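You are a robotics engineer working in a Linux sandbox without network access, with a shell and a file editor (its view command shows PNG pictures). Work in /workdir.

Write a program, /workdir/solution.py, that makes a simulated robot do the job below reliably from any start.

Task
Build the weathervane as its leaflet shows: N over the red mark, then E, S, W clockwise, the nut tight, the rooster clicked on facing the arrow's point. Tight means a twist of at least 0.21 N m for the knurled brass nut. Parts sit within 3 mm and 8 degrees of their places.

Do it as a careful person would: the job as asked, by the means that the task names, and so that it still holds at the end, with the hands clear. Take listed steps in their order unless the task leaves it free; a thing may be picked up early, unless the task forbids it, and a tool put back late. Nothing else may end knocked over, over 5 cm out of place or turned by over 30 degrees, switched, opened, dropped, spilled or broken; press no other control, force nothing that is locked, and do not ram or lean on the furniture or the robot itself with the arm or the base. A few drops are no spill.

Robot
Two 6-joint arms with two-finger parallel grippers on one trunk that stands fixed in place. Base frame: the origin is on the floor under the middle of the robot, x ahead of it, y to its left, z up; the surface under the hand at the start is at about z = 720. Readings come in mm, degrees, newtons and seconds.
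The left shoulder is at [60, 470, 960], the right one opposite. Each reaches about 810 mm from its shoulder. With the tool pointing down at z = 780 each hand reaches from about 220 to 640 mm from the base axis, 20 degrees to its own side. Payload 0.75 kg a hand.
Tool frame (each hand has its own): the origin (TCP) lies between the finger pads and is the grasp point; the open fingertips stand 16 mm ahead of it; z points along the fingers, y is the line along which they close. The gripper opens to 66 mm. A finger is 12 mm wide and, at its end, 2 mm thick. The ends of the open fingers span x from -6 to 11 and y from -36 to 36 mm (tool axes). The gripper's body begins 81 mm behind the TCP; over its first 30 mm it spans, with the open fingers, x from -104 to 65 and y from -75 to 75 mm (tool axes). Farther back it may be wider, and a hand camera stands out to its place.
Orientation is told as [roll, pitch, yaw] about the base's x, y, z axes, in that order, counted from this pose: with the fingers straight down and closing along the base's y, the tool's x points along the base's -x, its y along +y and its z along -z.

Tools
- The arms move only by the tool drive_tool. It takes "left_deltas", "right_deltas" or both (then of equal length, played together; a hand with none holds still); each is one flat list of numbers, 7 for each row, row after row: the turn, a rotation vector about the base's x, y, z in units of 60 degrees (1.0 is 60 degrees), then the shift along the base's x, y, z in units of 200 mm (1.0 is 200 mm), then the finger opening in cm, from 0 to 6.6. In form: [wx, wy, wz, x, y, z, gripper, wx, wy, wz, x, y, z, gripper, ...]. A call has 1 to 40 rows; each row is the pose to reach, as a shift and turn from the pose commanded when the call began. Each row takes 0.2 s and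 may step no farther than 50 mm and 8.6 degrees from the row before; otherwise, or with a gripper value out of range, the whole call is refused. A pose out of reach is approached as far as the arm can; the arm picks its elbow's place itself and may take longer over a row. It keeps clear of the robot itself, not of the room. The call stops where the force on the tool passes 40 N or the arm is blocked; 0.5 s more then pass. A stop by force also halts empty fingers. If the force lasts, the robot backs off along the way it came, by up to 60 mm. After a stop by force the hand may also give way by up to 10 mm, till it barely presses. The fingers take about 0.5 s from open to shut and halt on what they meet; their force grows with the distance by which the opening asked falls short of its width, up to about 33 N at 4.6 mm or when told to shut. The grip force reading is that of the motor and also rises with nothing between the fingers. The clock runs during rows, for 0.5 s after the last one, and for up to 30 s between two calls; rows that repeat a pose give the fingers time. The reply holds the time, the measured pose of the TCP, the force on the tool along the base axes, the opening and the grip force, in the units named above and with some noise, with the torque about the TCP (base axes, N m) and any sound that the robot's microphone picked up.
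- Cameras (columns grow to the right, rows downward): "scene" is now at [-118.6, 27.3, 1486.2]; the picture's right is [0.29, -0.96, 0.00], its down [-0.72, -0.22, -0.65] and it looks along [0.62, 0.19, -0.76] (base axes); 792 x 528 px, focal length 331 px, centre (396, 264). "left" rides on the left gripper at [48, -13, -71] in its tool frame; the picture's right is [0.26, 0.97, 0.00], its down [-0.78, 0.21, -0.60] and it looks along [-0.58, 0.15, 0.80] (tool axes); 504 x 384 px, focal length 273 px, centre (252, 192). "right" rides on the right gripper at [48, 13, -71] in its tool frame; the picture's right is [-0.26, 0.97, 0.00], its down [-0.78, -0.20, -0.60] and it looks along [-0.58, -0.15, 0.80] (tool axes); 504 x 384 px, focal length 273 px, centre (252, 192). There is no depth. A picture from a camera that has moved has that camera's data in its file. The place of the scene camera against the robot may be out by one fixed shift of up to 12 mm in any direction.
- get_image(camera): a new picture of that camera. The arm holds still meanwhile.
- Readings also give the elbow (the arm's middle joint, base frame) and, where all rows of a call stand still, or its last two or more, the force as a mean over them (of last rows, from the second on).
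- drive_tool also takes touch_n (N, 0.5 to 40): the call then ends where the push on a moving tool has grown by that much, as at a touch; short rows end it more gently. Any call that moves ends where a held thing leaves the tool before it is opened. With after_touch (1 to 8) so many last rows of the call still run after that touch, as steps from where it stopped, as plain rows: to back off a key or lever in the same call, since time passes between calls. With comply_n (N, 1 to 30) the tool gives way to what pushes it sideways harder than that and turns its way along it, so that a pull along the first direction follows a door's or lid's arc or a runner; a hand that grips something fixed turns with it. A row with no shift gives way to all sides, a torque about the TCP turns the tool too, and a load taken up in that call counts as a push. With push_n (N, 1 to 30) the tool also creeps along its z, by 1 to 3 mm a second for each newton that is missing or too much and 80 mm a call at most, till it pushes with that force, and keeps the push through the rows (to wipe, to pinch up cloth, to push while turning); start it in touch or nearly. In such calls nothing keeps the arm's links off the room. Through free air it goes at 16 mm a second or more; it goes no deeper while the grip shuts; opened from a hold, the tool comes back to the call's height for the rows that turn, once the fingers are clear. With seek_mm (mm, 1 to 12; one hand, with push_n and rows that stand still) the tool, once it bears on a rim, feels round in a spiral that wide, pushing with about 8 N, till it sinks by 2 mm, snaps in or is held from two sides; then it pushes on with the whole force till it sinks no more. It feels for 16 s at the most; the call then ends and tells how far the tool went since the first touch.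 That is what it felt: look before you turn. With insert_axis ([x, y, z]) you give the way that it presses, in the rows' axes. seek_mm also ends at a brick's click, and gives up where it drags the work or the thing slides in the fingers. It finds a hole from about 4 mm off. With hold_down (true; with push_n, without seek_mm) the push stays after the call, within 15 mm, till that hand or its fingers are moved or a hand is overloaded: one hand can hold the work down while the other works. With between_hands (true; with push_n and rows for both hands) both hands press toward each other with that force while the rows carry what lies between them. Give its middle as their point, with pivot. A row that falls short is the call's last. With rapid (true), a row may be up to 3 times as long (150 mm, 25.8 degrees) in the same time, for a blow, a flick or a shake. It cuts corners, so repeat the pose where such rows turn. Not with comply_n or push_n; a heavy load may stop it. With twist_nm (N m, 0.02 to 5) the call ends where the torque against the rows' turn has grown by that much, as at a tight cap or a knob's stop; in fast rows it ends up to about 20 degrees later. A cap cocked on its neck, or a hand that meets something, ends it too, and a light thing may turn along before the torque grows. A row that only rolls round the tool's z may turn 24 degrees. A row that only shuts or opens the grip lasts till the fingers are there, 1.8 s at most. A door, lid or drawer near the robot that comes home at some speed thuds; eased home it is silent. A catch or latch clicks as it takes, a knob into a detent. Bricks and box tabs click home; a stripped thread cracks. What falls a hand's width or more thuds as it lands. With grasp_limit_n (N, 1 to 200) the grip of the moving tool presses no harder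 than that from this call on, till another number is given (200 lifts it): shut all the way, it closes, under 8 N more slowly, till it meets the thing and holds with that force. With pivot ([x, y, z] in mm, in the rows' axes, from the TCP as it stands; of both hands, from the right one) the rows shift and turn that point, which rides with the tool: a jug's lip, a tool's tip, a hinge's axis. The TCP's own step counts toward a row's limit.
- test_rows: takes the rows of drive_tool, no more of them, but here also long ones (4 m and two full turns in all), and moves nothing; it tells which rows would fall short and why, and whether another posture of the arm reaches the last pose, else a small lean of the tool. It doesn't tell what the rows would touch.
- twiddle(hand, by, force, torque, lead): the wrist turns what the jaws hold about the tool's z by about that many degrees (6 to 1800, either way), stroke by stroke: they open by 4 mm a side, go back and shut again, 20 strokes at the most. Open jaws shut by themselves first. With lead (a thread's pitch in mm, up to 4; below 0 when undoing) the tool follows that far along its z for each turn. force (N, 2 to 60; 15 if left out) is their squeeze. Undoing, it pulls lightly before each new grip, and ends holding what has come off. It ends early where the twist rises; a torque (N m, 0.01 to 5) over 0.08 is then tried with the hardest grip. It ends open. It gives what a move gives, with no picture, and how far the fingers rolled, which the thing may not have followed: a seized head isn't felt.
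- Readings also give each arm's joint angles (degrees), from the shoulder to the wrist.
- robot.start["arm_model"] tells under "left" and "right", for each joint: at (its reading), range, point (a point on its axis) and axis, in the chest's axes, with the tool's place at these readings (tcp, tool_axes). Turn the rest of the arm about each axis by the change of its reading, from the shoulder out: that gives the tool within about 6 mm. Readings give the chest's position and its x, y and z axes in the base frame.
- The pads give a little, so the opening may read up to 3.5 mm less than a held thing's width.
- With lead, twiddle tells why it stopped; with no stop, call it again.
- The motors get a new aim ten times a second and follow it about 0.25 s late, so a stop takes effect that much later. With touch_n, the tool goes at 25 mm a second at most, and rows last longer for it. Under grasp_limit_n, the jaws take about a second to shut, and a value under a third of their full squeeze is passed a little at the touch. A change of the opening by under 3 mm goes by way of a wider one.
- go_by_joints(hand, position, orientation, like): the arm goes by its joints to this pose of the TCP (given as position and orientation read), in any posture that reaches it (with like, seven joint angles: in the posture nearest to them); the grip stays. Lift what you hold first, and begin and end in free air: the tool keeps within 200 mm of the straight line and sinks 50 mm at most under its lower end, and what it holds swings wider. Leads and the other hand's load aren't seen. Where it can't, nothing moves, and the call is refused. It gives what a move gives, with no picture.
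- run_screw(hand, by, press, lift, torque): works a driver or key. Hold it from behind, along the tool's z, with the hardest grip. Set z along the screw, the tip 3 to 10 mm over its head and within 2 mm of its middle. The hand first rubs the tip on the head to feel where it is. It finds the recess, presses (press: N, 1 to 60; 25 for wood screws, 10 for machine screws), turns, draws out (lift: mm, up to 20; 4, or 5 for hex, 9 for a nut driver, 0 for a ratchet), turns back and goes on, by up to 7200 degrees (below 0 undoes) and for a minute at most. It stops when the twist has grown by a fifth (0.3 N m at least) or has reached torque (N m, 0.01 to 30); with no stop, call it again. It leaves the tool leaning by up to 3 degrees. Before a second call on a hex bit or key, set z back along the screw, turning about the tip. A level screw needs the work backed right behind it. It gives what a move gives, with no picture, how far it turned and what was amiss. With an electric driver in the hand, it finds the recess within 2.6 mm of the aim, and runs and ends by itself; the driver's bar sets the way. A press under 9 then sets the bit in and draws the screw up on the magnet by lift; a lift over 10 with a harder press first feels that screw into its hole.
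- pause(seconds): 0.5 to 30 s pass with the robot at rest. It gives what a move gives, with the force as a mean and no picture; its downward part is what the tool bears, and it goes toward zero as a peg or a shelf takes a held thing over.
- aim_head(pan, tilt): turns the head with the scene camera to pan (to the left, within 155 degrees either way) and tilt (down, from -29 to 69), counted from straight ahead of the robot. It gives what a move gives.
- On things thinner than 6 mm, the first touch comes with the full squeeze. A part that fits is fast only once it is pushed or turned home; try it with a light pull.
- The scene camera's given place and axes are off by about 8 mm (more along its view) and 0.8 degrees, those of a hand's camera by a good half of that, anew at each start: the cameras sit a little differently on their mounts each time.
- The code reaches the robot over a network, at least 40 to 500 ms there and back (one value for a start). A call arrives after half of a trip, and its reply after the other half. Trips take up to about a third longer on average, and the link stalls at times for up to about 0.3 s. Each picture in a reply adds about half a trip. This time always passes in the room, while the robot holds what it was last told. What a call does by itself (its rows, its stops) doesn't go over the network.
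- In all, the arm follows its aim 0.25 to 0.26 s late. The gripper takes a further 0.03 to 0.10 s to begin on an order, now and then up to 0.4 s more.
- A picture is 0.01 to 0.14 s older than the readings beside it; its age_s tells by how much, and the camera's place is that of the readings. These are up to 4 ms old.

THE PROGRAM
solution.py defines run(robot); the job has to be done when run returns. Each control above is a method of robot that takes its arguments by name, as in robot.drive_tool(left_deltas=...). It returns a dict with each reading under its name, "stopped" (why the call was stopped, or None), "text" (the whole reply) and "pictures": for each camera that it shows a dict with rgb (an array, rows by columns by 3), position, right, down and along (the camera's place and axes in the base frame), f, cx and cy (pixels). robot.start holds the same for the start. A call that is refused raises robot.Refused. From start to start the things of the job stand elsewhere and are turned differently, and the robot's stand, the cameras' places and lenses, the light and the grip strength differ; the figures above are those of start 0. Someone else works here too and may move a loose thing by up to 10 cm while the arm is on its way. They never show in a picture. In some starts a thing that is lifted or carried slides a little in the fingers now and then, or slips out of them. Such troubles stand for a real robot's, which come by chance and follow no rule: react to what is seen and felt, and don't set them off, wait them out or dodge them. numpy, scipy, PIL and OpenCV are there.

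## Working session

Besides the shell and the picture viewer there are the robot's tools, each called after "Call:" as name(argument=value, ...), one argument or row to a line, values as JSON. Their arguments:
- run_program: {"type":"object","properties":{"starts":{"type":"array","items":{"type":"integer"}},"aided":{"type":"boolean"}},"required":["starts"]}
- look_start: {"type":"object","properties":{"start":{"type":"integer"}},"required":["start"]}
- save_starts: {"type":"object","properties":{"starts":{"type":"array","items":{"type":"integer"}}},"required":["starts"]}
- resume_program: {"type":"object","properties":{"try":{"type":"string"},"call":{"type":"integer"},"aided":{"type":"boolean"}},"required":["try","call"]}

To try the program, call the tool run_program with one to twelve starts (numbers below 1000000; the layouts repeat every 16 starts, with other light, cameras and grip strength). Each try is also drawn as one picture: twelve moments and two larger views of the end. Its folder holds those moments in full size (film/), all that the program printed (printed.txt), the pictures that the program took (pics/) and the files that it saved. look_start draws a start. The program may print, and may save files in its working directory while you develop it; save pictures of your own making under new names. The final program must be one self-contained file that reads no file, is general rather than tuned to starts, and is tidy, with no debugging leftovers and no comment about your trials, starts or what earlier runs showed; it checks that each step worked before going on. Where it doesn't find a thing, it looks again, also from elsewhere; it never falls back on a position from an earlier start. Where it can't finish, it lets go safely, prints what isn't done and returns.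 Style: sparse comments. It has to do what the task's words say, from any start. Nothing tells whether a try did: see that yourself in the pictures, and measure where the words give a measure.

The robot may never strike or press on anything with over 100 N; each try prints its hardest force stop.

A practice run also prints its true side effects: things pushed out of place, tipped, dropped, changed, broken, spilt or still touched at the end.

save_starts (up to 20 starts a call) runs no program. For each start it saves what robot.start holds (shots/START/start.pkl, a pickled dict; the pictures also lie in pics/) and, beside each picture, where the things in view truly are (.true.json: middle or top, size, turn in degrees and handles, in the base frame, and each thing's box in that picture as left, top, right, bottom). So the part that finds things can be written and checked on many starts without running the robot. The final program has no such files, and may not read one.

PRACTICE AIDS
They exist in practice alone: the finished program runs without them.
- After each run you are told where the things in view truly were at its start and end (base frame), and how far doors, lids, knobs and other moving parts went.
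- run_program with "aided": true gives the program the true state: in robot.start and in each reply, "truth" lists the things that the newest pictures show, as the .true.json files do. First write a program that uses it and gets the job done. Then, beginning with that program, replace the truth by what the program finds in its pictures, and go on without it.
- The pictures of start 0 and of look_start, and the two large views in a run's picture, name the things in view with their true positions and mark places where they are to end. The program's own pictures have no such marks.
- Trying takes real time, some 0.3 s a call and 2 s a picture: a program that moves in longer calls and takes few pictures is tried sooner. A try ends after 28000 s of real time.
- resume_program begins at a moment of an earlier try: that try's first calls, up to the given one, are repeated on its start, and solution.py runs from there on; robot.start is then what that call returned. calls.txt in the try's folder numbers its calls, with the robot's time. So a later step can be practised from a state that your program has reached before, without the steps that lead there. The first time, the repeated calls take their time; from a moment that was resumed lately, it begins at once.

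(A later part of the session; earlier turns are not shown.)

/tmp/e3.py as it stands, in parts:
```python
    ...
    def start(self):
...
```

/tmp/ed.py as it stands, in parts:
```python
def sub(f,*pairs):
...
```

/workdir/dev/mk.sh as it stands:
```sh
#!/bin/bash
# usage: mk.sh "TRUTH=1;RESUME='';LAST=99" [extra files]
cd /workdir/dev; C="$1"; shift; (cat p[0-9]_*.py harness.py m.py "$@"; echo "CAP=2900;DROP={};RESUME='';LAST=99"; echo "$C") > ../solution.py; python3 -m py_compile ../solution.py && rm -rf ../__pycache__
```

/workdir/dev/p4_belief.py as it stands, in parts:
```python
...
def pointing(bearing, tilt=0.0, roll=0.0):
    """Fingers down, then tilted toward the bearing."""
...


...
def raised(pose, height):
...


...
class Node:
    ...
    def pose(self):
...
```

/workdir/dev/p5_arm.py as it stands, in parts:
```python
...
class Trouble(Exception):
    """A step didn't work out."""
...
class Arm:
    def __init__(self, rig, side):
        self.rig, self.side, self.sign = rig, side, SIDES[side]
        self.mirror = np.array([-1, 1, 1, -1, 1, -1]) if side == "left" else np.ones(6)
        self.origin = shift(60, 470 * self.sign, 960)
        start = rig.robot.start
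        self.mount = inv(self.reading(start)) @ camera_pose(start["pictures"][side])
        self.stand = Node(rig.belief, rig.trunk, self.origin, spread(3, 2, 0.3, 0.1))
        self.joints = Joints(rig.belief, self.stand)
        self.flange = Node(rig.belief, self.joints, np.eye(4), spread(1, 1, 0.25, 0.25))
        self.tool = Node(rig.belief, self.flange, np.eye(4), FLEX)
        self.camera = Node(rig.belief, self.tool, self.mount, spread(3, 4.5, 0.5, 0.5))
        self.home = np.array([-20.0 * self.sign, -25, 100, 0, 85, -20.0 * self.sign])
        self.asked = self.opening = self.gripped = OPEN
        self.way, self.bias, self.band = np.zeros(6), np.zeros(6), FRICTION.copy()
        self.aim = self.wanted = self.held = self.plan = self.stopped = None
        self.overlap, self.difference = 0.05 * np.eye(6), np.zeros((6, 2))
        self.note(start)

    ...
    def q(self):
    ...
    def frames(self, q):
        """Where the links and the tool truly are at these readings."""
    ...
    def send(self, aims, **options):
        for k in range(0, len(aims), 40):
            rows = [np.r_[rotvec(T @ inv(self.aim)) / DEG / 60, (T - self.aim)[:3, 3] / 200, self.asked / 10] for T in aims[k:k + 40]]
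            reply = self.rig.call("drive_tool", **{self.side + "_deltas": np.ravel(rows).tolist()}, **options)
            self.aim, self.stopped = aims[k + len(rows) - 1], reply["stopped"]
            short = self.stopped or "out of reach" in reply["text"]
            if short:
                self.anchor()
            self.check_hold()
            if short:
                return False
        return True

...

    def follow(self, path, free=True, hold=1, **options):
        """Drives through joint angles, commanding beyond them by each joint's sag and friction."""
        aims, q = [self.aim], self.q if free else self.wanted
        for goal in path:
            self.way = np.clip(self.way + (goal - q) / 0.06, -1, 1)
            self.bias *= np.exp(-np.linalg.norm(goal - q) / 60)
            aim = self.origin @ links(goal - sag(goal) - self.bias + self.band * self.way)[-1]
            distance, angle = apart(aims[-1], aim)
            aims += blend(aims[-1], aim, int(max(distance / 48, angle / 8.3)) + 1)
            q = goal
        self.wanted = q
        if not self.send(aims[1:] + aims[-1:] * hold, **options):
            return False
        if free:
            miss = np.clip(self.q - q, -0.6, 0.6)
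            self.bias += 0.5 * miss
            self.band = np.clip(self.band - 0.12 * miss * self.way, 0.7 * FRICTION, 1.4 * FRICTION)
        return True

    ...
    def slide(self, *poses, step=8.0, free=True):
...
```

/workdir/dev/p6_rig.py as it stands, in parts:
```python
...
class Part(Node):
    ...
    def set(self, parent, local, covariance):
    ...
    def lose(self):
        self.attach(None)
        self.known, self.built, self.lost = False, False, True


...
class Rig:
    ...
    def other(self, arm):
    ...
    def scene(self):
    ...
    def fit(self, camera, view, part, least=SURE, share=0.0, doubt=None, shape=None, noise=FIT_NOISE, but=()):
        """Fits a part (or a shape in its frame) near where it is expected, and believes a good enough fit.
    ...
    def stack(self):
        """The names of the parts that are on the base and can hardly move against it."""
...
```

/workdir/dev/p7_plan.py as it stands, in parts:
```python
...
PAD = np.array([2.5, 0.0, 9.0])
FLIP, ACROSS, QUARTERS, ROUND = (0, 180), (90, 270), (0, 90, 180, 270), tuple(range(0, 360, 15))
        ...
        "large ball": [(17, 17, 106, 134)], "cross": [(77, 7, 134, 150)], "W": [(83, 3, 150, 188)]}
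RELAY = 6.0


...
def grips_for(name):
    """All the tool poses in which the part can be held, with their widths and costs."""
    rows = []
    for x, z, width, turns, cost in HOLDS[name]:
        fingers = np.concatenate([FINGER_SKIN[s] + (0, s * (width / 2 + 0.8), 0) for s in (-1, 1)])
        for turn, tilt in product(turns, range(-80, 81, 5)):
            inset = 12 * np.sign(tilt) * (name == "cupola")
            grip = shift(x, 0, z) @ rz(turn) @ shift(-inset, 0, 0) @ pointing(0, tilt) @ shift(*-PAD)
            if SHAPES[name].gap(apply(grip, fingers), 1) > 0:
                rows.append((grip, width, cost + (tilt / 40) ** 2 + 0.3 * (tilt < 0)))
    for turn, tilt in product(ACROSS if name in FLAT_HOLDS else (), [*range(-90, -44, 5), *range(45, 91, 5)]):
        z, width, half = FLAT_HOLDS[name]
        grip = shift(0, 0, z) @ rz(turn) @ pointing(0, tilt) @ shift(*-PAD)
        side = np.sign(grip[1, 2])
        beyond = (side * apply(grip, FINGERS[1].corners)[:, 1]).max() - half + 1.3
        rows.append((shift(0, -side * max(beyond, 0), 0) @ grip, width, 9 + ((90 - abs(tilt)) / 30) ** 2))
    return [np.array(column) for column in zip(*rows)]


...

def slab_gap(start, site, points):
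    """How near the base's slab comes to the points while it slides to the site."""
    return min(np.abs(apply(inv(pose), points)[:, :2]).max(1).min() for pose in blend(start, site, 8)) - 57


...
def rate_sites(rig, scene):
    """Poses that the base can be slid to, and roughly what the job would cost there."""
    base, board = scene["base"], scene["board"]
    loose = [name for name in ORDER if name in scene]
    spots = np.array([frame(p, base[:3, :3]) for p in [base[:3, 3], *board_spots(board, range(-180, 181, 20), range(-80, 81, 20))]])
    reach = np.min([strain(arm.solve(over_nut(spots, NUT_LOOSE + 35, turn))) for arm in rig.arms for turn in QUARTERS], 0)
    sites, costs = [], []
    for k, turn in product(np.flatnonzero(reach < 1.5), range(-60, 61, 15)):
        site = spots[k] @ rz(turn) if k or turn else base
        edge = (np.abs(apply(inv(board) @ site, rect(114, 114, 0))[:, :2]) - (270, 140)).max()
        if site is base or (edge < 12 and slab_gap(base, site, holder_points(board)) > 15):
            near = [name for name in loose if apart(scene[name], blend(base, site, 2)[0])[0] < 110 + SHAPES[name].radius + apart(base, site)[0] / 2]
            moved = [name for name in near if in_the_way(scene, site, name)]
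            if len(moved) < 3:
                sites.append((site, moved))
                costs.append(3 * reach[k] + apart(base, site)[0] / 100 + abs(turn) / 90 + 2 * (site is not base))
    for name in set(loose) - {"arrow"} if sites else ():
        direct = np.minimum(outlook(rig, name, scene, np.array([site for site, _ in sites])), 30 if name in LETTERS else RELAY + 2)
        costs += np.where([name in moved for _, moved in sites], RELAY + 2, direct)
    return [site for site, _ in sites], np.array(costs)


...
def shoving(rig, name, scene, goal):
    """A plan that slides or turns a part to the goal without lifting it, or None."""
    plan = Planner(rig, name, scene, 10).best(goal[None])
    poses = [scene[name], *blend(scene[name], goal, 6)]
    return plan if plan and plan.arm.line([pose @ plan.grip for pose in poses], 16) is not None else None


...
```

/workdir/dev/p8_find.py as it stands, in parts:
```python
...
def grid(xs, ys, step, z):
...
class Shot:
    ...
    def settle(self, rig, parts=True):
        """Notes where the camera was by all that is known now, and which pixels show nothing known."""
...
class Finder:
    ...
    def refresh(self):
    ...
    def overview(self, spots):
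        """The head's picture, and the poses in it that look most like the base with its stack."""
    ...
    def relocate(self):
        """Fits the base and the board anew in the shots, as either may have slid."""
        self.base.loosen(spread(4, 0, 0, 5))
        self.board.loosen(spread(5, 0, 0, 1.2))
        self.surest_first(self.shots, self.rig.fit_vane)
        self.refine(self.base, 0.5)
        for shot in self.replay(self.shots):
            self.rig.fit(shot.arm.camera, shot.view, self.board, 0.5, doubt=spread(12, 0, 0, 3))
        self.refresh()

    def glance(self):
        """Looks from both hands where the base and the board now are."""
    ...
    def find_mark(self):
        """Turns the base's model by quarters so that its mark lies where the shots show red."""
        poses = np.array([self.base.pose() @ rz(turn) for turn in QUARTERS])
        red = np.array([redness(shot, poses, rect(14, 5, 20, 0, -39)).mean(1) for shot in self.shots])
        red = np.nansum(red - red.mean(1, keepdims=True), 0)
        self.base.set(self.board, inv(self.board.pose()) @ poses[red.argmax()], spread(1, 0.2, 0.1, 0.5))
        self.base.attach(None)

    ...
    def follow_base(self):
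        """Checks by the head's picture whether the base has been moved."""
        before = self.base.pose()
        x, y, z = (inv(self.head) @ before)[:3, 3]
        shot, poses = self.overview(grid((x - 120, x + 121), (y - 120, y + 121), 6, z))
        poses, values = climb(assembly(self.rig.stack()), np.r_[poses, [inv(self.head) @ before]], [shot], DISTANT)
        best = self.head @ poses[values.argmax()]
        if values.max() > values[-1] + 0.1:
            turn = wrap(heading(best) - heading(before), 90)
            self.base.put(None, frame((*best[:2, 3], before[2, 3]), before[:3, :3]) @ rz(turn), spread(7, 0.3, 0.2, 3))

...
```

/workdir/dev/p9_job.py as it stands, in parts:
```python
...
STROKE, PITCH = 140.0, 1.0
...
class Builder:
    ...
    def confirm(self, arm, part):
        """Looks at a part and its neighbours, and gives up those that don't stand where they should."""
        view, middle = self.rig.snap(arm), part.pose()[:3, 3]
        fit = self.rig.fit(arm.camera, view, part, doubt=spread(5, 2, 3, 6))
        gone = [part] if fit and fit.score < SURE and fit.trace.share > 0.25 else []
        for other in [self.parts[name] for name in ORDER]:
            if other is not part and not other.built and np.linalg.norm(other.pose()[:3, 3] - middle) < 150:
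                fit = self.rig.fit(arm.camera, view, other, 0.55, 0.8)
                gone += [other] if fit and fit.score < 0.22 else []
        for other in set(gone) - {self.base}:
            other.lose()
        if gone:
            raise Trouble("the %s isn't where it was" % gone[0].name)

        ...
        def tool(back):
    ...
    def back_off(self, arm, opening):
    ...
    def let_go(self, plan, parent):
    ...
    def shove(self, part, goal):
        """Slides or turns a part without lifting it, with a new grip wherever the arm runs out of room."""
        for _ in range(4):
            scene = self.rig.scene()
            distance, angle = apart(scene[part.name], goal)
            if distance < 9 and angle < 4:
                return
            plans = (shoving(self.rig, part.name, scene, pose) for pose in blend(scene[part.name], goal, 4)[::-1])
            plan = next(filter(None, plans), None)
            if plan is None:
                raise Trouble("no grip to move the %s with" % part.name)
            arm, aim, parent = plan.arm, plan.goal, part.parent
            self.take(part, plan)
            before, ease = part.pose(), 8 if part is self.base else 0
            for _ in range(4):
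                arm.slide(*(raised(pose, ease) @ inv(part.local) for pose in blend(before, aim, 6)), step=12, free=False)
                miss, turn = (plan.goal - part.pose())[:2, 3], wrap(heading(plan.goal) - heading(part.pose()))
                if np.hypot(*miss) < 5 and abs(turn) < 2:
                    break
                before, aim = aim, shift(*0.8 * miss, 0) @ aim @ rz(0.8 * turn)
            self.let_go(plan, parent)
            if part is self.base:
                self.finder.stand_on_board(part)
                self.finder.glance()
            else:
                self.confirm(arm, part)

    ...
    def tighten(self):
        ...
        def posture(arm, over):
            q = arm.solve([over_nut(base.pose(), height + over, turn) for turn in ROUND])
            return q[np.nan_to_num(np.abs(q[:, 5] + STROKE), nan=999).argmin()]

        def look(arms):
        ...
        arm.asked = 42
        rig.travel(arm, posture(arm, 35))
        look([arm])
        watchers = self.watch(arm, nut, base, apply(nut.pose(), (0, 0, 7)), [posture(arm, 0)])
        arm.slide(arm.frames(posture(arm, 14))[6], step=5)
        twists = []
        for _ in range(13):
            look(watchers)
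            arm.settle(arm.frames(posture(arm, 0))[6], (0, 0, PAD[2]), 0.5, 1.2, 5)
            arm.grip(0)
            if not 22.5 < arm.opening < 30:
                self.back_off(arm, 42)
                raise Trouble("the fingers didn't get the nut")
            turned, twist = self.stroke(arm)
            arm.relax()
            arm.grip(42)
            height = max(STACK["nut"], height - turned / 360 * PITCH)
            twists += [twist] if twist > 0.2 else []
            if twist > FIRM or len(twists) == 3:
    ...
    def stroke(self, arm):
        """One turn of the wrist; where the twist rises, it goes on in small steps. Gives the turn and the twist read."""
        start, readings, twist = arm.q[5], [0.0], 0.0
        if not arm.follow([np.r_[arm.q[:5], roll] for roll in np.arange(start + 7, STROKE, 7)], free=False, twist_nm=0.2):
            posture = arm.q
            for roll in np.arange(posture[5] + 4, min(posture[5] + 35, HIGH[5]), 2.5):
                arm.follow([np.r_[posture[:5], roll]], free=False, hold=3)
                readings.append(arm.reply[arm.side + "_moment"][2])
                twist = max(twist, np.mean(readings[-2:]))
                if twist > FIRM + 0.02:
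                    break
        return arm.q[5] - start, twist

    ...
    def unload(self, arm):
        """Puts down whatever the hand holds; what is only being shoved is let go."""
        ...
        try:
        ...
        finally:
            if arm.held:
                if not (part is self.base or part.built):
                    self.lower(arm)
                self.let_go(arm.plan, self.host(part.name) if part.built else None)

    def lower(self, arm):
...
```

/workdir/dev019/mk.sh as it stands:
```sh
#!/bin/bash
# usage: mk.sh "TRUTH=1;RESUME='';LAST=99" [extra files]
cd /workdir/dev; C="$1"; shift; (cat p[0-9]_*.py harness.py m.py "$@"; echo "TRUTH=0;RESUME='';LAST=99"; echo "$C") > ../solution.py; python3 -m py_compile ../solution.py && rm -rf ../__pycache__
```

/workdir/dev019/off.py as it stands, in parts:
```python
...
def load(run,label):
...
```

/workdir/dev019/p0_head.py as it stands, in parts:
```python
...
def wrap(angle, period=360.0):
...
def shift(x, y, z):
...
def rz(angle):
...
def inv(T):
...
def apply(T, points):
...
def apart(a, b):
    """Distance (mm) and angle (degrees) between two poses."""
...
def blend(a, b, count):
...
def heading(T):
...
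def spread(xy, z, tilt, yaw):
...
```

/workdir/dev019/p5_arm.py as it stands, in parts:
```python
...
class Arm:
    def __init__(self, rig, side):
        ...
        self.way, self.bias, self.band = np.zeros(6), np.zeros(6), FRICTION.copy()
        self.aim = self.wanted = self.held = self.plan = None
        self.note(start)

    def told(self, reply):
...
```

```bash
cd /workdir/dev; cat harness.py; cat p4*.py
```

```text
# ---- development only
import pickle as _pickle, time as _time, traceback as _tb
np.set_printoptions(precision=1, suppress=True, linewidth=200)
NAMES={'weathervane base':'base','louvred cupola':'cupola','copper roof':'roof','large copper ball':'large ball','compass cross':'cross','small copper ball':'small ball','north letter':'N','east letter':'E','south letter':'S','west letter':'W','vane arrow':'arrow','knurled brass nut':'nut','painted rooster':'rooster','grey parts board':'board'}
def tpose(t):
    k=NAMES[t['name']]; z=t['foot_top_z'][0] if t['tilt']<2 else t['centre'][2]-t['size'][2]/2
    return shift(*t['centre'][:2],z)@rz(t['yaw'])@shift(6.5*(k=='rooster'),0,0)
CAP=1e9
class Cap(BaseException): pass
class Rec:
    def __init__(s, robot):
        s.robot=robot; s.start=robot.start; s.Refused=robot.Refused; s.log=[('start',{},robot.start)]; s.truth={}; s.seen={}; s.n=0; s.np=0; s.t0=_time.time(); s.t=0; s.see(robot.start)
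    def see(s,r):
        s.t=r.get('t',s.t)
        for t in r.get('truth') or []:
            if t['name'] in NAMES:
                k=NAMES[t['name']]; o=s.truth.get(k); s.truth[k]=t
                if o and getattr(s,'rig',0) and not any(a.held and (s.rig.parts[k] is a.held or s.rig.parts[k].rides(a.held)) for a in s.rig.arms) and s.rig.parts[k].known:
                    d=np.linalg.norm(np.subtract(o['centre'],t['centre'])); e=np.linalg.norm(apply(s.rig.parts[k].pose(),SHAPES[k].middle)-t['centre'])
                    if d>6 and e>18: s.say('MOVED',tr(s,k),'from',o['centre'])
    def __getattr__(s,name):
        f=getattr(s.robot,name)
        def g(**kw):
            if s.t>CAP: raise Cap()
            r=f(**kw); s.n+=1; s.see(r); s.last=r
            c=dict(r)
            if r.get('pictures'):
                s.np+=1; c['pictures']={k:{**p,'rgb':cv2.imencode('.png',p['rgb'])[1]} for k,p in r['pictures'].items()}
            s.log.append((name,kw,c))
            if r.get('stopped') or 'heard' in r.get('text',''): s.say('!!',name,[l[:110] for l in r['text'].split('\n') if not l.startswith(('left','right','chest','head ','t:'))])
            return r
        return g
    def save(s): _pickle.dump(s.log,open('log.pkl','wb'))
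    def say(s,*a,loud=False):
        line='[%d %.0fs %.0fr] '%(s.n,s.t,_time.time()-s.t0)+' '.join(map(str,a))
        with open('trace.txt','a') as f: f.write(line+'\n')
        if loud: print(line,flush=True)
def tr(rec,k):
    t=rec.truth[k]; return '%s true %s yaw %s tilt %s z %s'%(k,t['centre'],t['yaw'],t['tilt'],t['foot_top_z'])
def ps(T): return '(%.1f %.1f %.1f y%.1f l%.1f)'%(*T[:3,3],heading(T),lean(T))
def sc(fits): return ' '.join('%s:%.2f'%(p.name[:5],f.score) for p,f in fits.items() if f)
def mark(rec,rig,label,extra=None):
    N=rig.belief.nodes; ix=lambda n:None if n is None else N.index(n)
    S=dict(n=rec.n,start=rec.start,P=rig.belief.covariance,nodes=[(ix(n.parent),n.local) for n in N],truth=rec.truth,extra=extra,
        parts={k:{a:v for a,v in vars(p).items() if a not in('belief','parent','local','slot','shape')} for k,p in rig.parts.items()},
        arms=[dict(offsets=a.joints.offsets,q=a.q,held=a.held and a.held.name,v={k:getattr(a,k) for k in('mount','gripped','asked','opening','way','bias','band','aim','wanted','reply','overlap','difference')}) for a in rig.arms])
    _pickle.dump(S,open('ck_%s.pkl'%label,'wb')); rec.say('== mark',label) if not label.isdigit() else None
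def restore(rec,path,rig=None):
    S=_pickle.load(open(path,'rb')); rec.start=S['start']; rec.n=S['n']; rec.truth=S['truth']; rig=rig or Rig(rec); N=rig.belief.nodes
    rig.belief.covariance=S['P']
    for n,(p,l) in zip(N,S['nodes']): n.parent=None if p is None else N[p]; n.local=l
    for k,v in S['parts'].items(): vars(rig.parts[k]).update(v)
    for a,d in zip(rig.arms,S['arms']):
        a.joints.offsets=d['offsets']; a.joints.read(d['q']); a.held=d['held'] and rig.parts[d['held']]; vars(a).update(d['v'])
    rig.extra=S['extra']
    return rig
def d6(T): return untwist(T)*[1,1,1,57.3,57.3,57.3]
def mark_job(rec,b,k): mark(rec,b.rig,str(k),dict(k=k,head=b.finder.head,searching=b.rig.searching,b={a:getattr(b,a) for a in('tight','unsure','tightenings','pointings')})); rec.say('== step',k,'cpu %.0f'%_time.process_time())
def restore_job(rec,b,path):
    restore(rec,path,b.rig); vars(b).update(b.rig.extra.get('b') or dict(tight=b.rig.extra['tight'])); b.finder.head=b.rig.extra['head']; b.rig.searching=b.rig.extra.get('searching',False); return b.rig.extra['k']
def ds(p): return 'NONE' if not p else '%s%d w%.0f x%.0f(%.1f)'%(p.arm.side[0].upper(),round(180-lean(p.grip)),p.width,apply(p.grip,PAD)[0],p.cost)
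def trel(rec,k,host='base'):
    if k not in rec.truth or host not in rec.truth: return '-'
    T=inv(tpose(rec.truth[host]))@tpose(rec.truth[k]); return 'T(%.0f %.0f %.0f y%.0f l%d)'%(*T[:3,3],heading(T),rec.truth[k]['tilt'])
def instrument(rec):
    fits=[]
    def wrap_(cls,name,after,before=None):
        f=getattr(cls,name)
        def g(self,*a,**k):
            x=before and before(self,*a,**k); r=f(self,*a,**k); after(self,r,x,*a,**k); return r
        setattr(cls,name,g)
    def scores():
        t=' '.join(fits); fits.clear(); return t
    def on_fit(self,r,x,cam,view,part,*a,**k):
        fits.append('%s.%s:%s'%('LR'[cam is self.arms[1].camera],'rod' if k.get('shape') is ROD else 'van' if len(a)>3 else part.name[:3],'-' if r is None else int(100*r.score))); del fits[:-14]
    wrap_(Rig,'fit',on_fit)
    rel=lambda p,h:ps(inv(h.pose())@p.pose())
    wrap_(Builder,'take',lambda s,r,x,part,plan:rec.say('took',part.name,ds(plan),'open',plan.arm.opening,scores(),'err',d6(inv(plan.grip)@inv(part.local))[:3]),lambda s,*a:fits.clear())
    wrap_(Builder,'lift',lambda s,r,x,part,plan:rec.say(' lifted',scores(),'in hand',d6(plan.grip@part.local),plan.arm.opening))
    wrap_(Builder,'compare',lambda s,r,x,arms,part,host:rec.say('  see',x,scores(),rel(part,host),trel(rec,part.name,host.name)),lambda s,arms,part,host:rel(part,host))
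    wrap_(Builder,'thread',lambda s,r,x,arm,host,goal,h:rec.say(' thread',r,d6(inv(host.pose()@goal)@arm.held.pose()),arm.reply[arm.side+'_force'],trel(rec,arm.held.name,host.name)))
    wrap_(Builder,'set_down',lambda s,r,x,plan:rec.say(' set down',scores(),ps(x.pose()),tr(rec,x.name)),lambda s,plan:plan.arm.held)
    wrap_(Builder,'shove',lambda s,r,x,part,goal:rec.say('shoved',scores(),ps(part.pose()),'goal',ps(goal),tr(rec,part.name),))
    wrap_(Builder,'mount',lambda s,r,x,name:rec.say('mounted',name,np.array(s.offset(name)),trel(rec,name)))
    wrap_(Builder,'stroke',lambda s,r,x,arm:rec.say(' stroke %.0f %.2f'%r,arm.q,arm.opening,arm.reply[arm.side+'_moment'],s.tight,trel(rec,'nut'),tr(rec,'base')))
    wrap_(Arm,'press',lambda s,r,x,*a,**k:rec.say('  pressed',a,k,'moved',(s.tool.pose()-x)[:3,3]),lambda s,*a,**k:s.tool.pose())
    def err(f,k):
        if k not in rec.truth: return '-'
        T=f.base.pose()@inv(tpose(rec.truth['base']))@tpose(rec.truth[k]); P=f.parts[k].pose(); c=f.base.pose()@inv(tpose(rec.truth['base']))@np.r_[rec.truth[k]['centre'],1]
        return 'err %s yaw %.0f lean %.0f/%d'%((apply(P,SHAPES[k].middle)-c[:3]).round(0),0 if SYMMETRY.get(k) is ROUND else wrap(heading(P)-heading(T),(SYMMETRY.get(k) or (0,360))[1]),lean(P),rec.truth[k]['tilt'])
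    wrap_(Finder,'candidates',lambda s,r,x,part,sp,tum:rec.say('  cands',part.name,'tumbled'*tum,len(s.shots),[(int(100*v),*(inv(s.board.pose())@P)[:3,3].round().astype(int).tolist(),int(lean(P))) for v,P in sorted(r,key=lambda f:-f[0])[:3]]))
    wrap_(Finder,'accept',lambda s,r,x,part,pose:rec.say(' found',part.name,scores(),err(s,part.name)),lambda *a:fits.clear())
    wrap_(Finder,'find_letters',lambda s,r,x:rec.say(' letters',[(k,s.parts[k].known and err(s,k)) for k in LETTERS]))
    wrap_(Finder,'find_mark',lambda s,r,x:rec.say(' board',len(s.shots),err(s,'board'),ps(s.base.pose()),tr(rec,'base')))
    wrap_(Finder,'follow_base',lambda s,r,x:rec.say(' base',ps(x),ps(s.base.pose()),tr(rec,'base')),lambda s:s.base.pose())
    wrap_(Finder,'judge',lambda s,r,x,part,pose,shots=None:(shots or part.known) and fits.append('%s:%d/%d'%(part.name[:3],100*r[0],r[1])))
    wrap_(Finder,'read_letters',lambda s,r,x,shots:rec.say('  read',' '.join(t.split('/')[0] for t in scores().split())),lambda *a:fits.clear())
    wrap_(Finder,'find',lambda *a:0,lambda s,part,n:part.lost and rec.say(' seek',part.name,scores(),tr(rec,part.name)))
    wrap_(Finder,'relocate',lambda s,r,x:rec.say(' reloc',len(s.shots),scores(),err(s,'board')),lambda s:fits.clear())
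    wrap_(Finder,'take_stock',lambda s,r,x:rec.say(' stocked',scores()))
    wrap_(Builder,'review',lambda s,r,x:rec.say('review',[(k,np.array(s.offset(k)),trel(rec,k)) for k in ORDER if s.parts[k].known],[a for a,_ in s.remaining()]))
    wrap_(Builder,'clear_hands',lambda *a:0,lambda s:rec.say('TROUBLE',repr(__import__('sys').exc_info()[1]),scores(),[a.held and a.held.name for a in s.rig.arms]))
    f0=Trouble.__init__
    Trouble.__init__=lambda s,m:(f0(s,m),rec.say('RAISE',m,' '.join(fits)))[0]
    wrap_(Arm,'follow',lambda s,r,x,path,free=True,hold=1,**k:hold==3 and rec.say('   wring %.1f %.1f'%(path[-1][5],s.q[5]),s.reply[s.side+'_moment']))
def true_pose(rec,k):
    t=rec.truth[k]; T=tpose(t)
    if t['tilt']>=2 and k!='board':
        B=tpose(rec.truth['board']); p=(inv(B)@T)[:2,3]; over=np.abs(p)-(270,140); n=np.zeros(3); i=over.argmax(); n[i]=np.sign(p[i]); n=B[:3,:3]@n
        R=rot(np.cross(UP,n)*t['tilt']*DEG)@T[:3,:3]; T=frame(np.array(t['centre'])-R@SHAPES[k].middle,R)
    return T


# ---------------------------------------------------------------- kinematics

SIDES = {"left": 1, "right": -1}
LOW = np.array([-173.0, -100, 28, -173, -100, -173])
HIGH = np.array([173.0, 70, 140, 173, 123, 173])
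RESERVE = np.array([3, 2, 4, 3, 3, 3])
UPPER, FOREARM, HAND = (59.55, 0, 300), 300.0, 199.75
FLANGE = shift(HAND, 0, 0) @ ry(90)
AXES = (2, 1, 1, 0, 1, 0)


def links(q):
    """The frame behind each joint, and the tool's, seen from the shoulder."""
    frames = [rz(q[0])]
    for step in (ry(q[1]), shift(*UPPER) @ ry(q[2] - 90), shift(FOREARM, 0, 0) @ rx(q[3]), ry(q[4]), rx(q[5]), FLANGE):
        frames.append(frames[-1] @ step)
    return frames


def joint_rates(frames):
    axes = np.array([T[:3, k] for T, k in zip(frames, AXES)])
    return np.r_[np.cross([T[:3, 3] for T in frames[:6]], axes).T, axes.T] * DEG


def joints_for(tools):
    """Elbow-up joint angles for tool poses seen from the shoulder; NaN where out of reach."""
    x, y, z = np.moveaxis(tools[..., :3, 3] - HAND * tools[..., :3, 2], -1, 0)
    upper, slant = np.hypot(UPPER[0], UPPER[2]), np.arctan2(UPPER[0], UPPER[2])
    cosine = (x * x + y * y + z * z - upper ** 2 - FOREARM ** 2) / (2 * upper * FOREARM)
    bend, turn = np.arccos(np.where(np.abs(cosine) < 1, cosine, np.nan)), np.arctan2(y, x)
    lift = np.arctan2(np.hypot(x, y), z) - np.arctan2(FOREARM * np.sin(bend), upper + FOREARM * cosine)
    c, s, up, out = (v[..., None] for v in (np.cos(turn), np.sin(turn), np.cos(lift + bend), np.sin(lift + bend)))
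    X, Y, Z = np.moveaxis(tools[..., :3, :3], -2, 0)
    radial, across = c * X + s * Y, c * Y - s * X
    ahead, above = out * radial + up * Z, out * Z - up * radial
    wrist = np.arctan2(across[..., 2], -above[..., 2]), np.arccos(np.clip(ahead[..., 2], -1, 1)), np.arctan2(ahead[..., 1], -ahead[..., 0])
    return np.degrees(np.stack([turn, lift - slant, bend + slant, *wrist], -1))


def strain(q):
    """How awkward postures are: stretched out, near the wrist's dead point or near a limit."""
    under = ((-999, -999, 45, -110, 35, -125) - q) / (1, 1, 13, 40, 12, 25)
    over = (q - (999, 999, 128, 110, 105, 125)) / (1, 1, 12, 40, 10, 25)
    allowed = ((q > LOW + RESERVE) & (q < HIGH - RESERVE)).all(-1)
    return np.where(allowed, (np.maximum(np.maximum(under, over), 0) ** 2).sum(-1), np.inf)


def pointing(bearing, tilt=0.0, roll=0.0):
    """Fingers down, then tilted toward the bearing."""
    return rz(bearing) @ ry(-tilt) @ rz(roll) @ ry(180)


def backed(tool, distance):
    return tool @ shift(0, 0, -distance)


def raised(pose, height):
    return shift(0, 0, height) @ pose


# ---------------------------------------------------------------- what is known, and how well

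class Belief:
    """A Kalman filter over the errors of the arms, of the cameras and of all the parts' poses."""

    def __init__(self):
        self.nodes = []
        self.covariance = np.zeros((0, 0))

    def add(self, node, covariance):
        n = len(self.covariance)
        self.covariance = np.pad(self.covariance, (0, 6))
        self.covariance[n:, n:] = covariance
        self.nodes.append(node)
        return slice(n, n + 6)

    def between(self, viewer, node):
        """The node's pose in the viewer's frame, and its rates under the state's errors."""
        pose = node.pose()
        if viewer is None:
            return pose, adjoint(inv(pose)) @ node.rates()
        return inv(viewer.pose()) @ pose, adjoint(inv(pose)) @ (node.rates() - viewer.rates())

    def predict(self, viewer, node):
        pose, H = self.between(viewer, node)
        return pose, H @ self.covariance @ H.T + 1e-9 * np.eye(6)

    def absorb(self, H, information, pull):
        across = self.covariance @ H.T
        gain = across @ np.linalg.inv(np.eye(len(H)) + information @ H @ across)
        self.covariance = self.covariance - gain @ information @ across.T
        self.covariance = (self.covariance + self.covariance.T) / 2
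        step = gain @ pull
        for node in self.nodes:
            node.correct(step[node.slot])

    def observe(self, viewer, node, fit, noise):
        """Takes in a fit that was made with this belief, widened by the noise, as its prior."""
        pose, H = self.between(viewer, node)
        prior = H @ self.covariance @ H.T + noise
        offset = untwist(inv(pose) @ fit.pose)
        soften = np.linalg.inv(np.eye(6) + fit.information @ noise)
        self.absorb(H, soften @ fit.information, soften @ (fit.information @ offset + np.linalg.solve(prior, offset)))

    def expect(self, viewer, node, pose, covariance):
        """Takes in that the node stands at this pose in the viewer's frame."""
        now, H = self.between(viewer, node)
        information = np.linalg.inv(covariance)
        self.absorb(H, information, information @ untwist(inv(now) @ pose))


class Node:
    """A frame whose pose in its parent (None: the room) is uncertain."""

    def __init__(self, belief, parent, local, covariance):
        self.belief, self.parent, self.local = belief, parent, local
        self.slot = belief.add(self, covariance)

    def pose(self):
        return self.local if self.parent is None else self.parent.pose() @ self.local

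    def own_rates(self):
        return adjoint(self.pose())

    def rates(self):
        J = np.zeros((6, len(self.belief.covariance))) if self.parent is None else self.parent.rates()
        J[:, self.slot] = self.own_rates()
        return J

    def correct(self, step):
        self.local = self.local @ twist(step)

    def loosen(self, covariance):
        self.belief.covariance[self.slot, self.slot] += covariance

    def fade(self, kept, covariance):
        self.belief.covariance[self.slot] *= kept
        self.belief.covariance[:, self.slot] *= kept
        self.loosen((1 - kept ** 2) * covariance)

    def put(self, parent, local, covariance):
        self.parent, self.local = parent, local
        self.fade(0.0, covariance)

    def attach(self, parent):
        self.local, H = self.belief.between(parent, self)
        self.parent = parent
        P = self.belief.covariance
        P[self.slot] = H @ P
        P[:, self.slot] = P @ H.T

    def rides(self, other):
        return self.parent is other or (self.parent is not None and self.parent.rides(other))


class Joints(Node):
    """An arm's six joints, whose readings are off by fixed angles."""

    def __init__(self, belief, parent):
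        super().__init__(belief, parent, np.eye(4), np.diag(np.array([0.8, 0.8, 0.8, 2.6, 2.6, 2.6]) ** 2))
        self.offsets = np.zeros(6)
        self.read(np.zeros(6))

    def read(self, q):
        self.q = q
        self.frames = links(q + self.offsets)
        self.local = self.frames[-1]

    def own_rates(self):
        return adjoint(self.parent.pose()) @ joint_rates(self.frames)

    def correct(self, step):
        self.offsets = self.offsets + step
        self.read(self.q)
```

```bash
cd /workdir/dev; cat p2*.py; ls -d /workdir/*/ /workdir/*/020* | head -30
```

```text
# ---------------------------------------------------------------- the kit, the gripper

TABLE = 720.0
BOARD_TOP = 9.0
ROD_TOP, LEDGE = 205.0, 165.8
SLOT_RADIUS = 66.1
HOLDERS = [(130, -97), (200, -97), (130, -35), (200, -35)]
LETTERS = "NESW"


def ball(radius, height, hole):
    a = np.linspace(-1, 1, 7) * np.arcsin(height / 2 / radius)
    return Shape([lathe(*zip(radius * np.cos(a), height / 2 + radius * np.sin(a)))],
                 [(ring(hole, height), UP), (ring(hole, 0), -UP)])


def letter(*lines, overlap=0.0):
    solids = [box(12, 4.7, 0, 13.3), box(27.8, 4.7, 13.3, 16.7)]
    for line in lines:
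        for a, b in zip(np.array(line[:-1], float), np.array(line[1:], float)):
            solids.append(stroke(a - overlap * unit(b - a), b + overlap * unit(b - a), 4.7, 4.7))
    return Shape(solids, step=1.0)


def holed(solids, hole, height):
    return Shape(solids, [(hole + (0, 0, height), UP), (hole, -UP)])


def make_shapes():
    square = rect(9.2, 9.2, 0)
    quarters = [rz(90 * k) for k in range(4)]
    shapes = {
        "board": Shape([box(540, 280, 0, BOARD_TOP)] + [box(27.9, 15.8, BOARD_TOP, 21, x, y) for x, y in HOLDERS], step=3),
        "base": Shape([[rect(112, 112, 0), rect(114.2, 114.2, 1.2), rect(114.2, 114.2, 18.8), rect(112, 112, 20)], box(7.7, 7.7, 20, LEDGE),
                       lathe((2.85, LEDGE), (2.85, 180), n=12), lathe((2.4, 180), (2.4, 203), (0.9, ROD_TOP), n=12)],
                      [(np.array([(-26.2, -31.7, 20), (26.2, -31.7, 20), (0, -53.9, 20)]), UP)], 2.0),
        "block": Shape([box(78, 61, 0, 41)], [(ring(4, 41, 12), UP)]),
        "cupola": holed([box(55.8, 55.8, 0, 52)], square, 52),
        "roof": holed([[rect(72, 72, 0), rect(72, 72, 2.9), rect(21.8, 21.8, 21.2)], box(21.8, 21.8, 21.2, 34)], square, 34),
        "large ball": ball(17.9, 28, 5.65),
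        "small ball": ball(13.3, 20, 5.65),
        "nut": holed([lathe((8.5, 0), (8.5, 2.3), n=12), lathe((13.7, 2.3), (13.7, 14))], ring(3.1, 0, 12), 14),
        "cross": Shape([box(23.6, 23.6, 0, 16)]
                       + [apply(q, s) for q in quarters for s in (box(43.6, 4.8, 3.2, 8, 33.6), box(21.7, 13.6, 0, 16, SLOT_RADIUS))],
                       [(square + (0, 0, 16), UP), (square, -UP)] + [(apply(q, rect(13.1, 5.9, 16, SLOT_RADIUS)), UP) for q in quarters]),
        "N": letter([(-11.05, 16), (-11.05, 50)], [(11.05, 16), (11.05, 50)], [(-11.1, 48.8), (11.1, 18.5)]),
        "E": letter([(-9.8, 16), (-9.8, 50.3)], [(-9.8, 48), (11.4, 48)], [(-9.8, 33.2), (7.4, 33.2)], [(-9.8, 18.3), (11.4, 18.3)]),
        "S": letter([(10.7, 43.9), (4.3, 48.1), (-4.5, 48.1), (-10.2, 43.4), (-9.8, 37.6), (-4, 34.4), (5.2, 32.8), (10.4, 29),
                     (10.7, 23.2), (5, 19.2), (-3.9, 19.1), (-10, 23.2)], overlap=0.8),
        "W": letter([(-16.3, 49.6), (-8, 17.8), (0, 41.6), (8, 17.8), (16.3, 49.6)]),
        "arrow": Shape([lathe((8.85, 0), (8.85, 22.5)), lathe((2.6, 22.5), (2.6, 32), (1, 34), n=12), box(127, 4.7, 16.2, 21.1, 0.8),
                        plate([(64.3, 6.1), (93.9, 18.7), (64.3, 31.3)], 4.6)]
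                       + [plate([(-93.6, 18.7 + s), (-85, 18.7), (-59.1, 18.7), (-69, 18.7 + s)], 2.6) for s in (-12.7, 12.7)]),
        "rooster": Shape([lathe((7.85, 0), (7.85, 15), (4.3, 19.5), n=16), plate([(-4.2, 19.5), (4.2, 19.5), (6.2, 32), (-6.2, 32)], 5.9),
                          plate(oval(0, 45.3, 51.7, 33.3), 5.9), plate(oval(-3, 46.2, 29.7, 15.6), 6.7),
                          plate([(10, 57), (18.4, 79), (28.7, 76), (28.7, 58.5), (24.6, 42)], 5.9),
                          plate(oval(24.8, 80.7, 13.9, 13.9, 12), 5.9), plate(oval(31.9, 71.4, 5.5, 11, 10), 4.6),
                          plate([(30, 83.3), (39, 80.3), (30, 78.5)], 4)]
                         + [plate(oval(23.8 + 6.25 * i, 90.6 - 2 * abs(i), 6.2, 11.7, 10), 4.6) for i in (-1, 0, 1)]
                         + [plate(feather, 4.4) for feather in (
                             [(-16.6, 57.7), (-18.8, 76.2), (-24.6, 87.3), (-32.9, 91.7), (-31.9, 76), (-28, 50)],
                             [(-36.1, 79.8), (-45.1, 79.8), (-39.8, 68), (-27, 52), (-27, 70)],
                             [(-43.1, 68.9), (-51.5, 65.9), (-44.8, 58.8), (-27, 49), (-28, 60)],
                             [(-46.5, 57.6), (-51.6, 52), (-42.9, 47.2), (-24, 45.7), (-28, 54)])]),
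    }
    return shapes


def finger_solid(side, *sections):
    return [[(a, side * inner, z), (b, side * inner, z), (b, side * outer, z), (a, side * outer, z)]
            for a, b, inner, outer, z in sections]


SHAPES = make_shapes()
UNMARKED = Shape(SHAPES["base"].solids, step=2.0)
ROD = Shape(SHAPES["base"].solids[1:], step=1.0)
TIP, KNEE = (8.9, -1.1, 0.16, 1.7, 16), (19.6, -20.2, 5.44, 25.7, -38)
WINDOWS = {side: np.array([(2.7, 1.92 * side, -2), (9.9, 5.44 * side, -38), (-10.2, 5.44 * side, -38)]) for side in (-1, 1)}
FINGERS = {side: Shape([finger_solid(side, TIP, KNEE)], step=8) for side in (-1, 1)}
KNUCKLES = {side: Shape([finger_solid(side, KNEE, (29, -29, 6.5, 32, -52)),
                         finger_solid(side, (29, -29, 6.5, 32, -52), (29, -29, 8, 38, -82))], step=8) for side in (-1, 1)}
HOUSING = Shape([box(68, 152, -125, -81), box(76, 80, -235, -125), box(78, 54, -160, -100, -69)], step=20)
CAMERA_CASE = {side: box(36, 28, -100, -62, 50, -13 * side) for side in (-1, 1)}
FINGER_SKIN = {side: np.r_[skin(FINGERS[side].solids, 3.5), skin(KNUCKLES[side].solids, 7)] for side in (-1, 1)}
BODY_SKIN = {side: skin(HOUSING.solids + [CAMERA_CASE[side]], 10) for side in (-1, 1)}
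LIMB = Shape([box(330, 70, -35, 35, 150)], step=40)
LIMB_SKIN = skin(LIMB.solids, 25)
TRUNK_PLATE = Shape([box(400, 1400, 600, 835, -25)], step=200)
CLUTTER = Shape([box(2400, 600, 0, 330, 0, 620), box(600, 1200, 0, 700, -760, 720)], step=400)
UNSEEN = Shape([box(760, 560, 0, 105, 0, 40)], step=400)
/workdir/dev/
/workdir/dev019/
/workdir/pics/
/workdir/runs/
/workdir/runs/020_start10
/workdir/runs/020_start11
/workdir/runs/020_start12
/workdir/runs/020_start13
/workdir/runs/020_start14
/workdir/runs/020_start15
/workdir/runs/020_start16
/workdir/runs/020_start17
/workdir/runs/020_start18
/workdir/runs/020_start22
/workdir/runs/020_start8
/workdir/runs/020_start9
/workdir/shots/
/workdir/start0/
```

```bash
cd /workdir; grep -h '!!' $(find . -name trace.txt) | sed 's/^\[[^]]*\] //' | sed 's/[0-9.]\+/N/g' | sort | uniq -c | sort -rn | head -12
```

```text
     15 !! drive_tool ['stopped in row N (left hand): the torque grew by the amount asked; the commanded pose is now the measured one']
     13 !! drive_tool ['the left tool went since the first touch: [-N, N, -N]', 'stopped in row N (left hand): it sank and bears again, or is held from two sides; the commanded pose is now th']
      5 !! drive_tool ['the right tool went since the first touch: [N, -N, -N]', 'stopped in row N (right hand): it sank and bears again, or is held from two sides; the commanded pose is now t']
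      4 !! drive_tool ['the right tool went since the first touch: [-N, -N, -N]', 'stopped in row N (right hand): it sank and bears again, or is held from two sides; the commanded pose is now t']
      4 !! drive_tool ['stops so far: N, the hardest at N N', 'stopped in row N (left hand): the force on the tool passed its limit at N N (the readings are from after the ']
      3 !! drive_tool ['heard: thud']
      2 !! drive_tool ['the left tool went since the first touch: [N, N, -N]', 'stopped in row N (left hand): it sank and bears again, or is held from two sides; the commanded pose is now th']
      2 !! drive_tool ['the left tool went since the first touch: [N, -N, -N]', 'stopped in row N (left hand): it sank and bears again, or is held from two sides; the commanded pose is now th']
      2 !! drive_tool ['the left tool went since the first touch: [-N, -N, -N]', 'stopped in row N (left hand): it sank and bears again, or is held from two sides; the commanded pose is now th']
      2 !! drive_tool ['stopped in row N (left hand): the held thing left the tool; the commanded pose is now the measured one']
      2 !! drive_tool ['heard: snap']
      1 !! drive_tool ['the right tool went since the first touch: [N, N, -N]', 'stopped in row N (right hand): it sank and bears again, or is held from two sides; the commanded pose is now t']
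```

```bash
cd /workdir/dev; cat > e1.py <<'EOF'
from ed import *
sub('p5_arm.py',
'''    def follow(self, path, free=True, hold=1, **options):
        """Drives through joint angles, commanding beyond them by each joint's sag and friction."""
''','''    def follow(self, path, free=True, hold=1, **options):
        """The joints' friction alone can set off a force stop, so a free move goes on after one, and more slowly."""
        for _ in range(3):
            if self.drive(path, free, hold, **options):
                return True
            if not free or "force" not in self.stopped:
                break
            rest = [self.q, *path[np.linalg.norm(np.array(path) - self.q, axis=1).argmin():]]
            path = [q for a, b in zip(rest, rest[1:]) for q in ((a + b) / 2, b)]
        return False

    def drive(self, path, free, hold, **options):
        """Drives through joint angles, commanding beyond them by each joint's sag and friction."""
''',
'''aims[k + len(rows) - 1], reply["stopped"]''','''aims[k + len(rows) - 1], reply["stopped"] or ""''',
'''        self.aim = self.wanted = self.held = self.plan = self.stopped = None
''','''        self.aim = self.wanted = self.held = self.plan = None
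        self.stopped = ""
''')
sub('p6_rig.py',
'''        self.known, self.built, self.lost = False, False, True
''','''        self.known, self.built, self.lost = self.name == "base", False, True
''')
sub('p7_plan.py',
'''            inset = 12 * np.sign(tilt) * (name == "cupola")
            grip = shift(x, 0, z) @ rz(turn) @ shift(-inset, 0, 0) @ pointing(0, tilt) @ shift(*-PAD)
''','''            inset, drop = (12, 0) if name == "cupola" else (9, 2.5) if name == "cross" and abs(tilt) >= 25 else (0, 0)
            grip = shift(x, 0, z - drop) @ rz(turn) @ shift(-inset * np.sign(tilt), 0, 0) @ pointing(0, tilt) @ shift(*-PAD)
''',
'''def slab_gap(start, site, points):
    """How near the base's slab comes to the points while it slides to the site."""
    return min(np.abs(apply(inv(pose), points)[:, :2]).max(1).min() for pose in blend(start, site, 8)) - 57
''','''def haul(start, goal):
    """The poses through which a part is shoved. The base turns by its rod only on the move, so it may go to and fro."""
    distance, angle = apart(start, goal)
    legs = 1 if distance < 12 or angle < TURNING * distance else 3 if angle < 3 * TURNING * distance else 5
    poses = np.array(blend(start, goal, 6 * legs))
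    shares = 1 - np.abs(np.arange(1, len(poses) + 1) / 6 % 2 - 1)
    poses[:, :3, 3] = start[:3, 3] + shares[:, None] * (goal - start)[:3, 3]
    return poses


def can_haul(start, site):
    distance, angle = apart(start, site)
    return angle < 4 or (distance > 24 and angle < 5 * TURNING * distance)


def slab_gap(start, site, points):
    """How near the base's slab comes to the points while it slides to the site."""
    backs = np.linalg.inv(haul(start, site))
    return np.abs(points @ backs[:, :2, :3].swapaxes(1, 2) + backs[:, None, :2, 3]).max(2).min() - 57
''',
'''        if site is base or (edge < 12 and slab_gap''','''        if site is base or (edge < 12 and can_haul(base, site) and slab_gap''',
'''RELAY = 6.0
''','''RELAY, TURNING = 6.0, 0.45
''',
'''    poses = [scene[name], *blend(scene[name], goal, 6)]
''','''    poses = [scene[name], *haul(scene[name], goal)]
''')
sub('p8_find.py',
'''            self.rig.fit(shot.arm.camera, shot.view, self.board, 0.5, doubt=spread(12, 0, 0, 3))
''','''            self.rig.fit(shot.arm.camera, shot.view, self.board, 0.5, doubt=spread(12, 0, 0, 3))
        if not self.rig.stack():
            self.find_mark()
''',
'''        poses = np.array([self.base.pose() @ rz(turn) for turn in QUARTERS])
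        red = np''','''        self.base.known = False
        self.refresh()
        poses = np.array([self.base.pose() @ rz(turn) for turn in QUARTERS])
        red = np''',
'''        x, y, z = (inv(self.head) @ before)[:3, 3]
        shot, poses = self.overview(grid((x - 120, x + 121), (y - 120, y + 121), 6, z))
''','''        (x, y, z), reach = (inv(self.head) @ before)[:3, 3], 120 if self.rig.stack() else 210
        shot, poses = self.overview(grid((x - reach, x + reach + 1), (y - reach, y + reach + 1), 6, z))
''')
sub('p9_job.py',
'''        for other in set(gone) - {self.base}:
            other.lose()
''','''        for other in gone:
            other.lose()
''',
'''            if distance < 9 and angle < 4:
                return
''','''            if (distance < 12 and angle < 7) if part is self.base else angle < 4:
                return
            if part is self.base and not can_haul(scene["base"], goal):
                raise Trouble("the base didn't follow the hand")
''',
'''                arm.slide(*(raised(pose, ease) @ inv(part.local) for pose in blend(before, aim, 6)), step=12, free=False)
''','''                arm.slide(*(raised(pose, ease) @ inv(part.local) for pose in haul(before, aim)), step=12, free=False)
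''',
'''            self.let_go(plan, parent)
            if part is self.base:
''','''            slipped = abs(arm.opening - arm.gripped) > 1
            self.let_go(plan, parent)
            if slipped:
                raise Trouble("the %s turned in the fingers" % part.name)
            if part is self.base:
''',
'''            return q[np.nan_to_num(np.abs(q[:, 5] + STROKE), nan=999).argmin()]
''','''            return np.r_[q[np.nan_to_num(np.abs(q[:, 5] + STROKE), nan=999).argmin(), :5], -STROKE]
''',
'''            arm.settle(arm.frames(posture(arm, 0))[6], (0, 0, PAD[2]), 0.5, 1.2, 5)
            arm.grip(0)
''','''            tool = arm.frames(posture(arm, 0))[6]
            arm.settle(tool, (0, 0, PAD[2]), 0.5, 1.2, 5)
            if apart(arm.tool.pose(), tool)[0] < 4:
                arm.grip(0)
''',
'''        if not arm.follow([np.r_[arm.q[:5], roll] for roll in np.arange(start + 7, STROKE, 7)], free=False, twist_nm=0.2):
''','''        arm.follow([np.r_[arm.q[:5], roll] for roll in np.arange(start + 7, STROKE, 7)], free=False, twist_nm=0.2)
        if "torque" in arm.stopped:
''',
'''                if arm.held:
                    self.unload(arm)
''','''                if arm.held:
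                    self.unload(arm)
                elif arm.asked == 0:
                    self.back_off(arm, arm.opening + 13)
''')
EOF
python3 e1.py && python3 - <<'EOF'
import pickle
log=pickle.load(open('/workdir/runs/020_start15/log.pkl','rb'))
print({r.get('stopped') for _,_,r in log})
EOF
python3 - <<'EOF'
import pickle,glob
for f in glob.glob('/workdir/runs/019_start[01]*/log.pkl')[:2]:
    log=pickle.load(open(f,'rb')); print({r.get('stopped') for _,_,r in log})
EOF
cat /workdir/dev/t1.py
```

```text
{None, 'stopped in row 4 (left hand): the torque grew by the amount asked; the commanded pose is now the measured one', 'stopped in row 4 (left hand): the force on the tool passed its limit at 40 N (the readings are from after the stop); the commanded pose is now the measured one', 'stopped in row 5 (left hand): the force on the tool passed its limit at 40 N (the readings are from after the stop); the commanded pose is now the measured one'}
{None, 'stopped in row 2 (left hand): it sank and bears again, or is held from two sides; the commanded pose is now the measured one', 'stopped in row 2 (right hand): it sank and bears again, or is held from two sides; the commanded pose is now the measured one', 'stopped in row 40 (left hand): the torque grew by the amount asked; the commanded pose is now the measured one', 'stopped in row 8 (right hand): the held thing left the tool; the commanded pose is now the measured one'}
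{None, 'stopped in row 2 (right hand): it sank and bears again, or is held from two sides; the commanded pose is now the measured one', 'stopped in row 6 (left hand): the torque grew by the amount asked; the commanded pose is now the measured one'}
from t4 import *
import dl
_r=dl.rehearse
def reh(rig,scene,site):
    t=time.time(); c=_r(rig,scene,site); LOG.append('%s/%d:%.0f%s %.0fs'%((inv(scene['board'])@site)[:2,3].round().astype(int),wrap(heading(site)-heading(scene['base'])),c[0],c[1] or '',time.time()-t)); return c
dl.rehearse=reh
for st in eval(sys.argv[1]):
    rig=offline(st); sc=rig.scene(); out=[]; t0=time.time(); LOG=[]
    site,relays=choose_site(rig,sc); t1=time.time(); b=sc['board']
    out.append('site %s turn %s d=%s'%((inv(b)@site)[:2,3].round(),round(wrap(heading(site)-heading(sc['base']))),[round(np.hypot(site[0,3]-60,site[1,3]-470*s)) for s in (1,-1)]))
    for name in relays:
        p=staging(rig,name,sc,site); out.append('RELAY %s %s'%(name,p and (ds(p),(inv(b)@p.goal)[:2,3].round())))
        if p: sc[name]=p.goal
    p=shoving(rig,"base",sc,site); out.append('drag %s |'%(ds(p)))
    for name in ORDER:
        p=mounting(rig,name,foreseen(sc,site,name))
        out.append('%s %s'%(name[:3],ds(p).replace(' x0','').replace(' x-0','')))
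    print(st,'%.0fs'%(t1-t0),LOG,'\n    ',' '.join(out),flush=True)
```

```bash
cd /workdir/dev; cat > e1.py <<'EOF'
from ed import *
sub('p9_job.py',
'''            distance, angle = apart(scene[part.name], goal)
            if (distance < 12 and angle < 7) if part is self.base else angle < 4:
''','''            distance, angle = apart(scene[part.name], goal)[0], abs(wrap(heading(goal) - heading(scene[part.name])))
            if distance < 12 and angle < (7 if part is self.base else 4):
''')
EOF
python3 e1.py; grep -H 'step 8\|step 9' ../runs/020_start{8,9,10,11,13,14}/trace.txt; ./mk.sh "RESUME='/workdir/runs/020_start9/ck_8.pkl'"; head -3 ../runs/020_start9/calls.txt; cat t4.py | head -30; (OMP_NUM_THREADS=1 timeout 1500 python3 t1.py "[12,15,6,2]" > /tmp/t1.out 2>&1 &)
```

```text
../runs/020_start8/trace.txt:[309 768s 2460r] == step 8 cpu 334
../runs/020_start9/trace.txt:[264 632s 2105r] == step 8 cpu 284
../runs/020_start10/trace.txt:[306 733s 2957r] == step 8 cpu 619
../runs/020_start11/trace.txt:[283 687s 2340r] == step 8 cpu 320
../runs/020_start13/trace.txt:[332 766s 2638r] == step 8 cpu 395
../runs/020_start14/trace.txt:[351 899s 2876r] == step 8 cpu 433
1 0.8 s go_by_joints
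2 3.0 s drive_tool
3 3.8 s go_by_joints
from fake import *
def ds(p): return 'NONE' if not p else '%s%d w%.0f x%.0f(%.1f)'%(p.arm.side[0].upper(),round(180-lean(p.grip)),p.width,apply(p.grip,PAD)[0],p.cost)
if __name__=='__main__':
  for st in eval(sys.argv[1]):
    rig=offline(st); sc=rig.scene(); t0=time.time()
    S=choose_sites(rig,sc); site=S[0]; t1=time.time()
    p=mounting(rig,'arrow',foreseen(sc,site,'arrow')); r=mounting(rig,'rooster',foreseen(sc,site,'rooster'))
    print(st,site[:2,3].round(),round(heading(site)),'arrow',ds(p),p and round(wrap(heading(p.goal)-heading(site))),'rooster',ds(r),'%.0f %.0f'%(t1-t0,time.time()-t1),flush=True)
```

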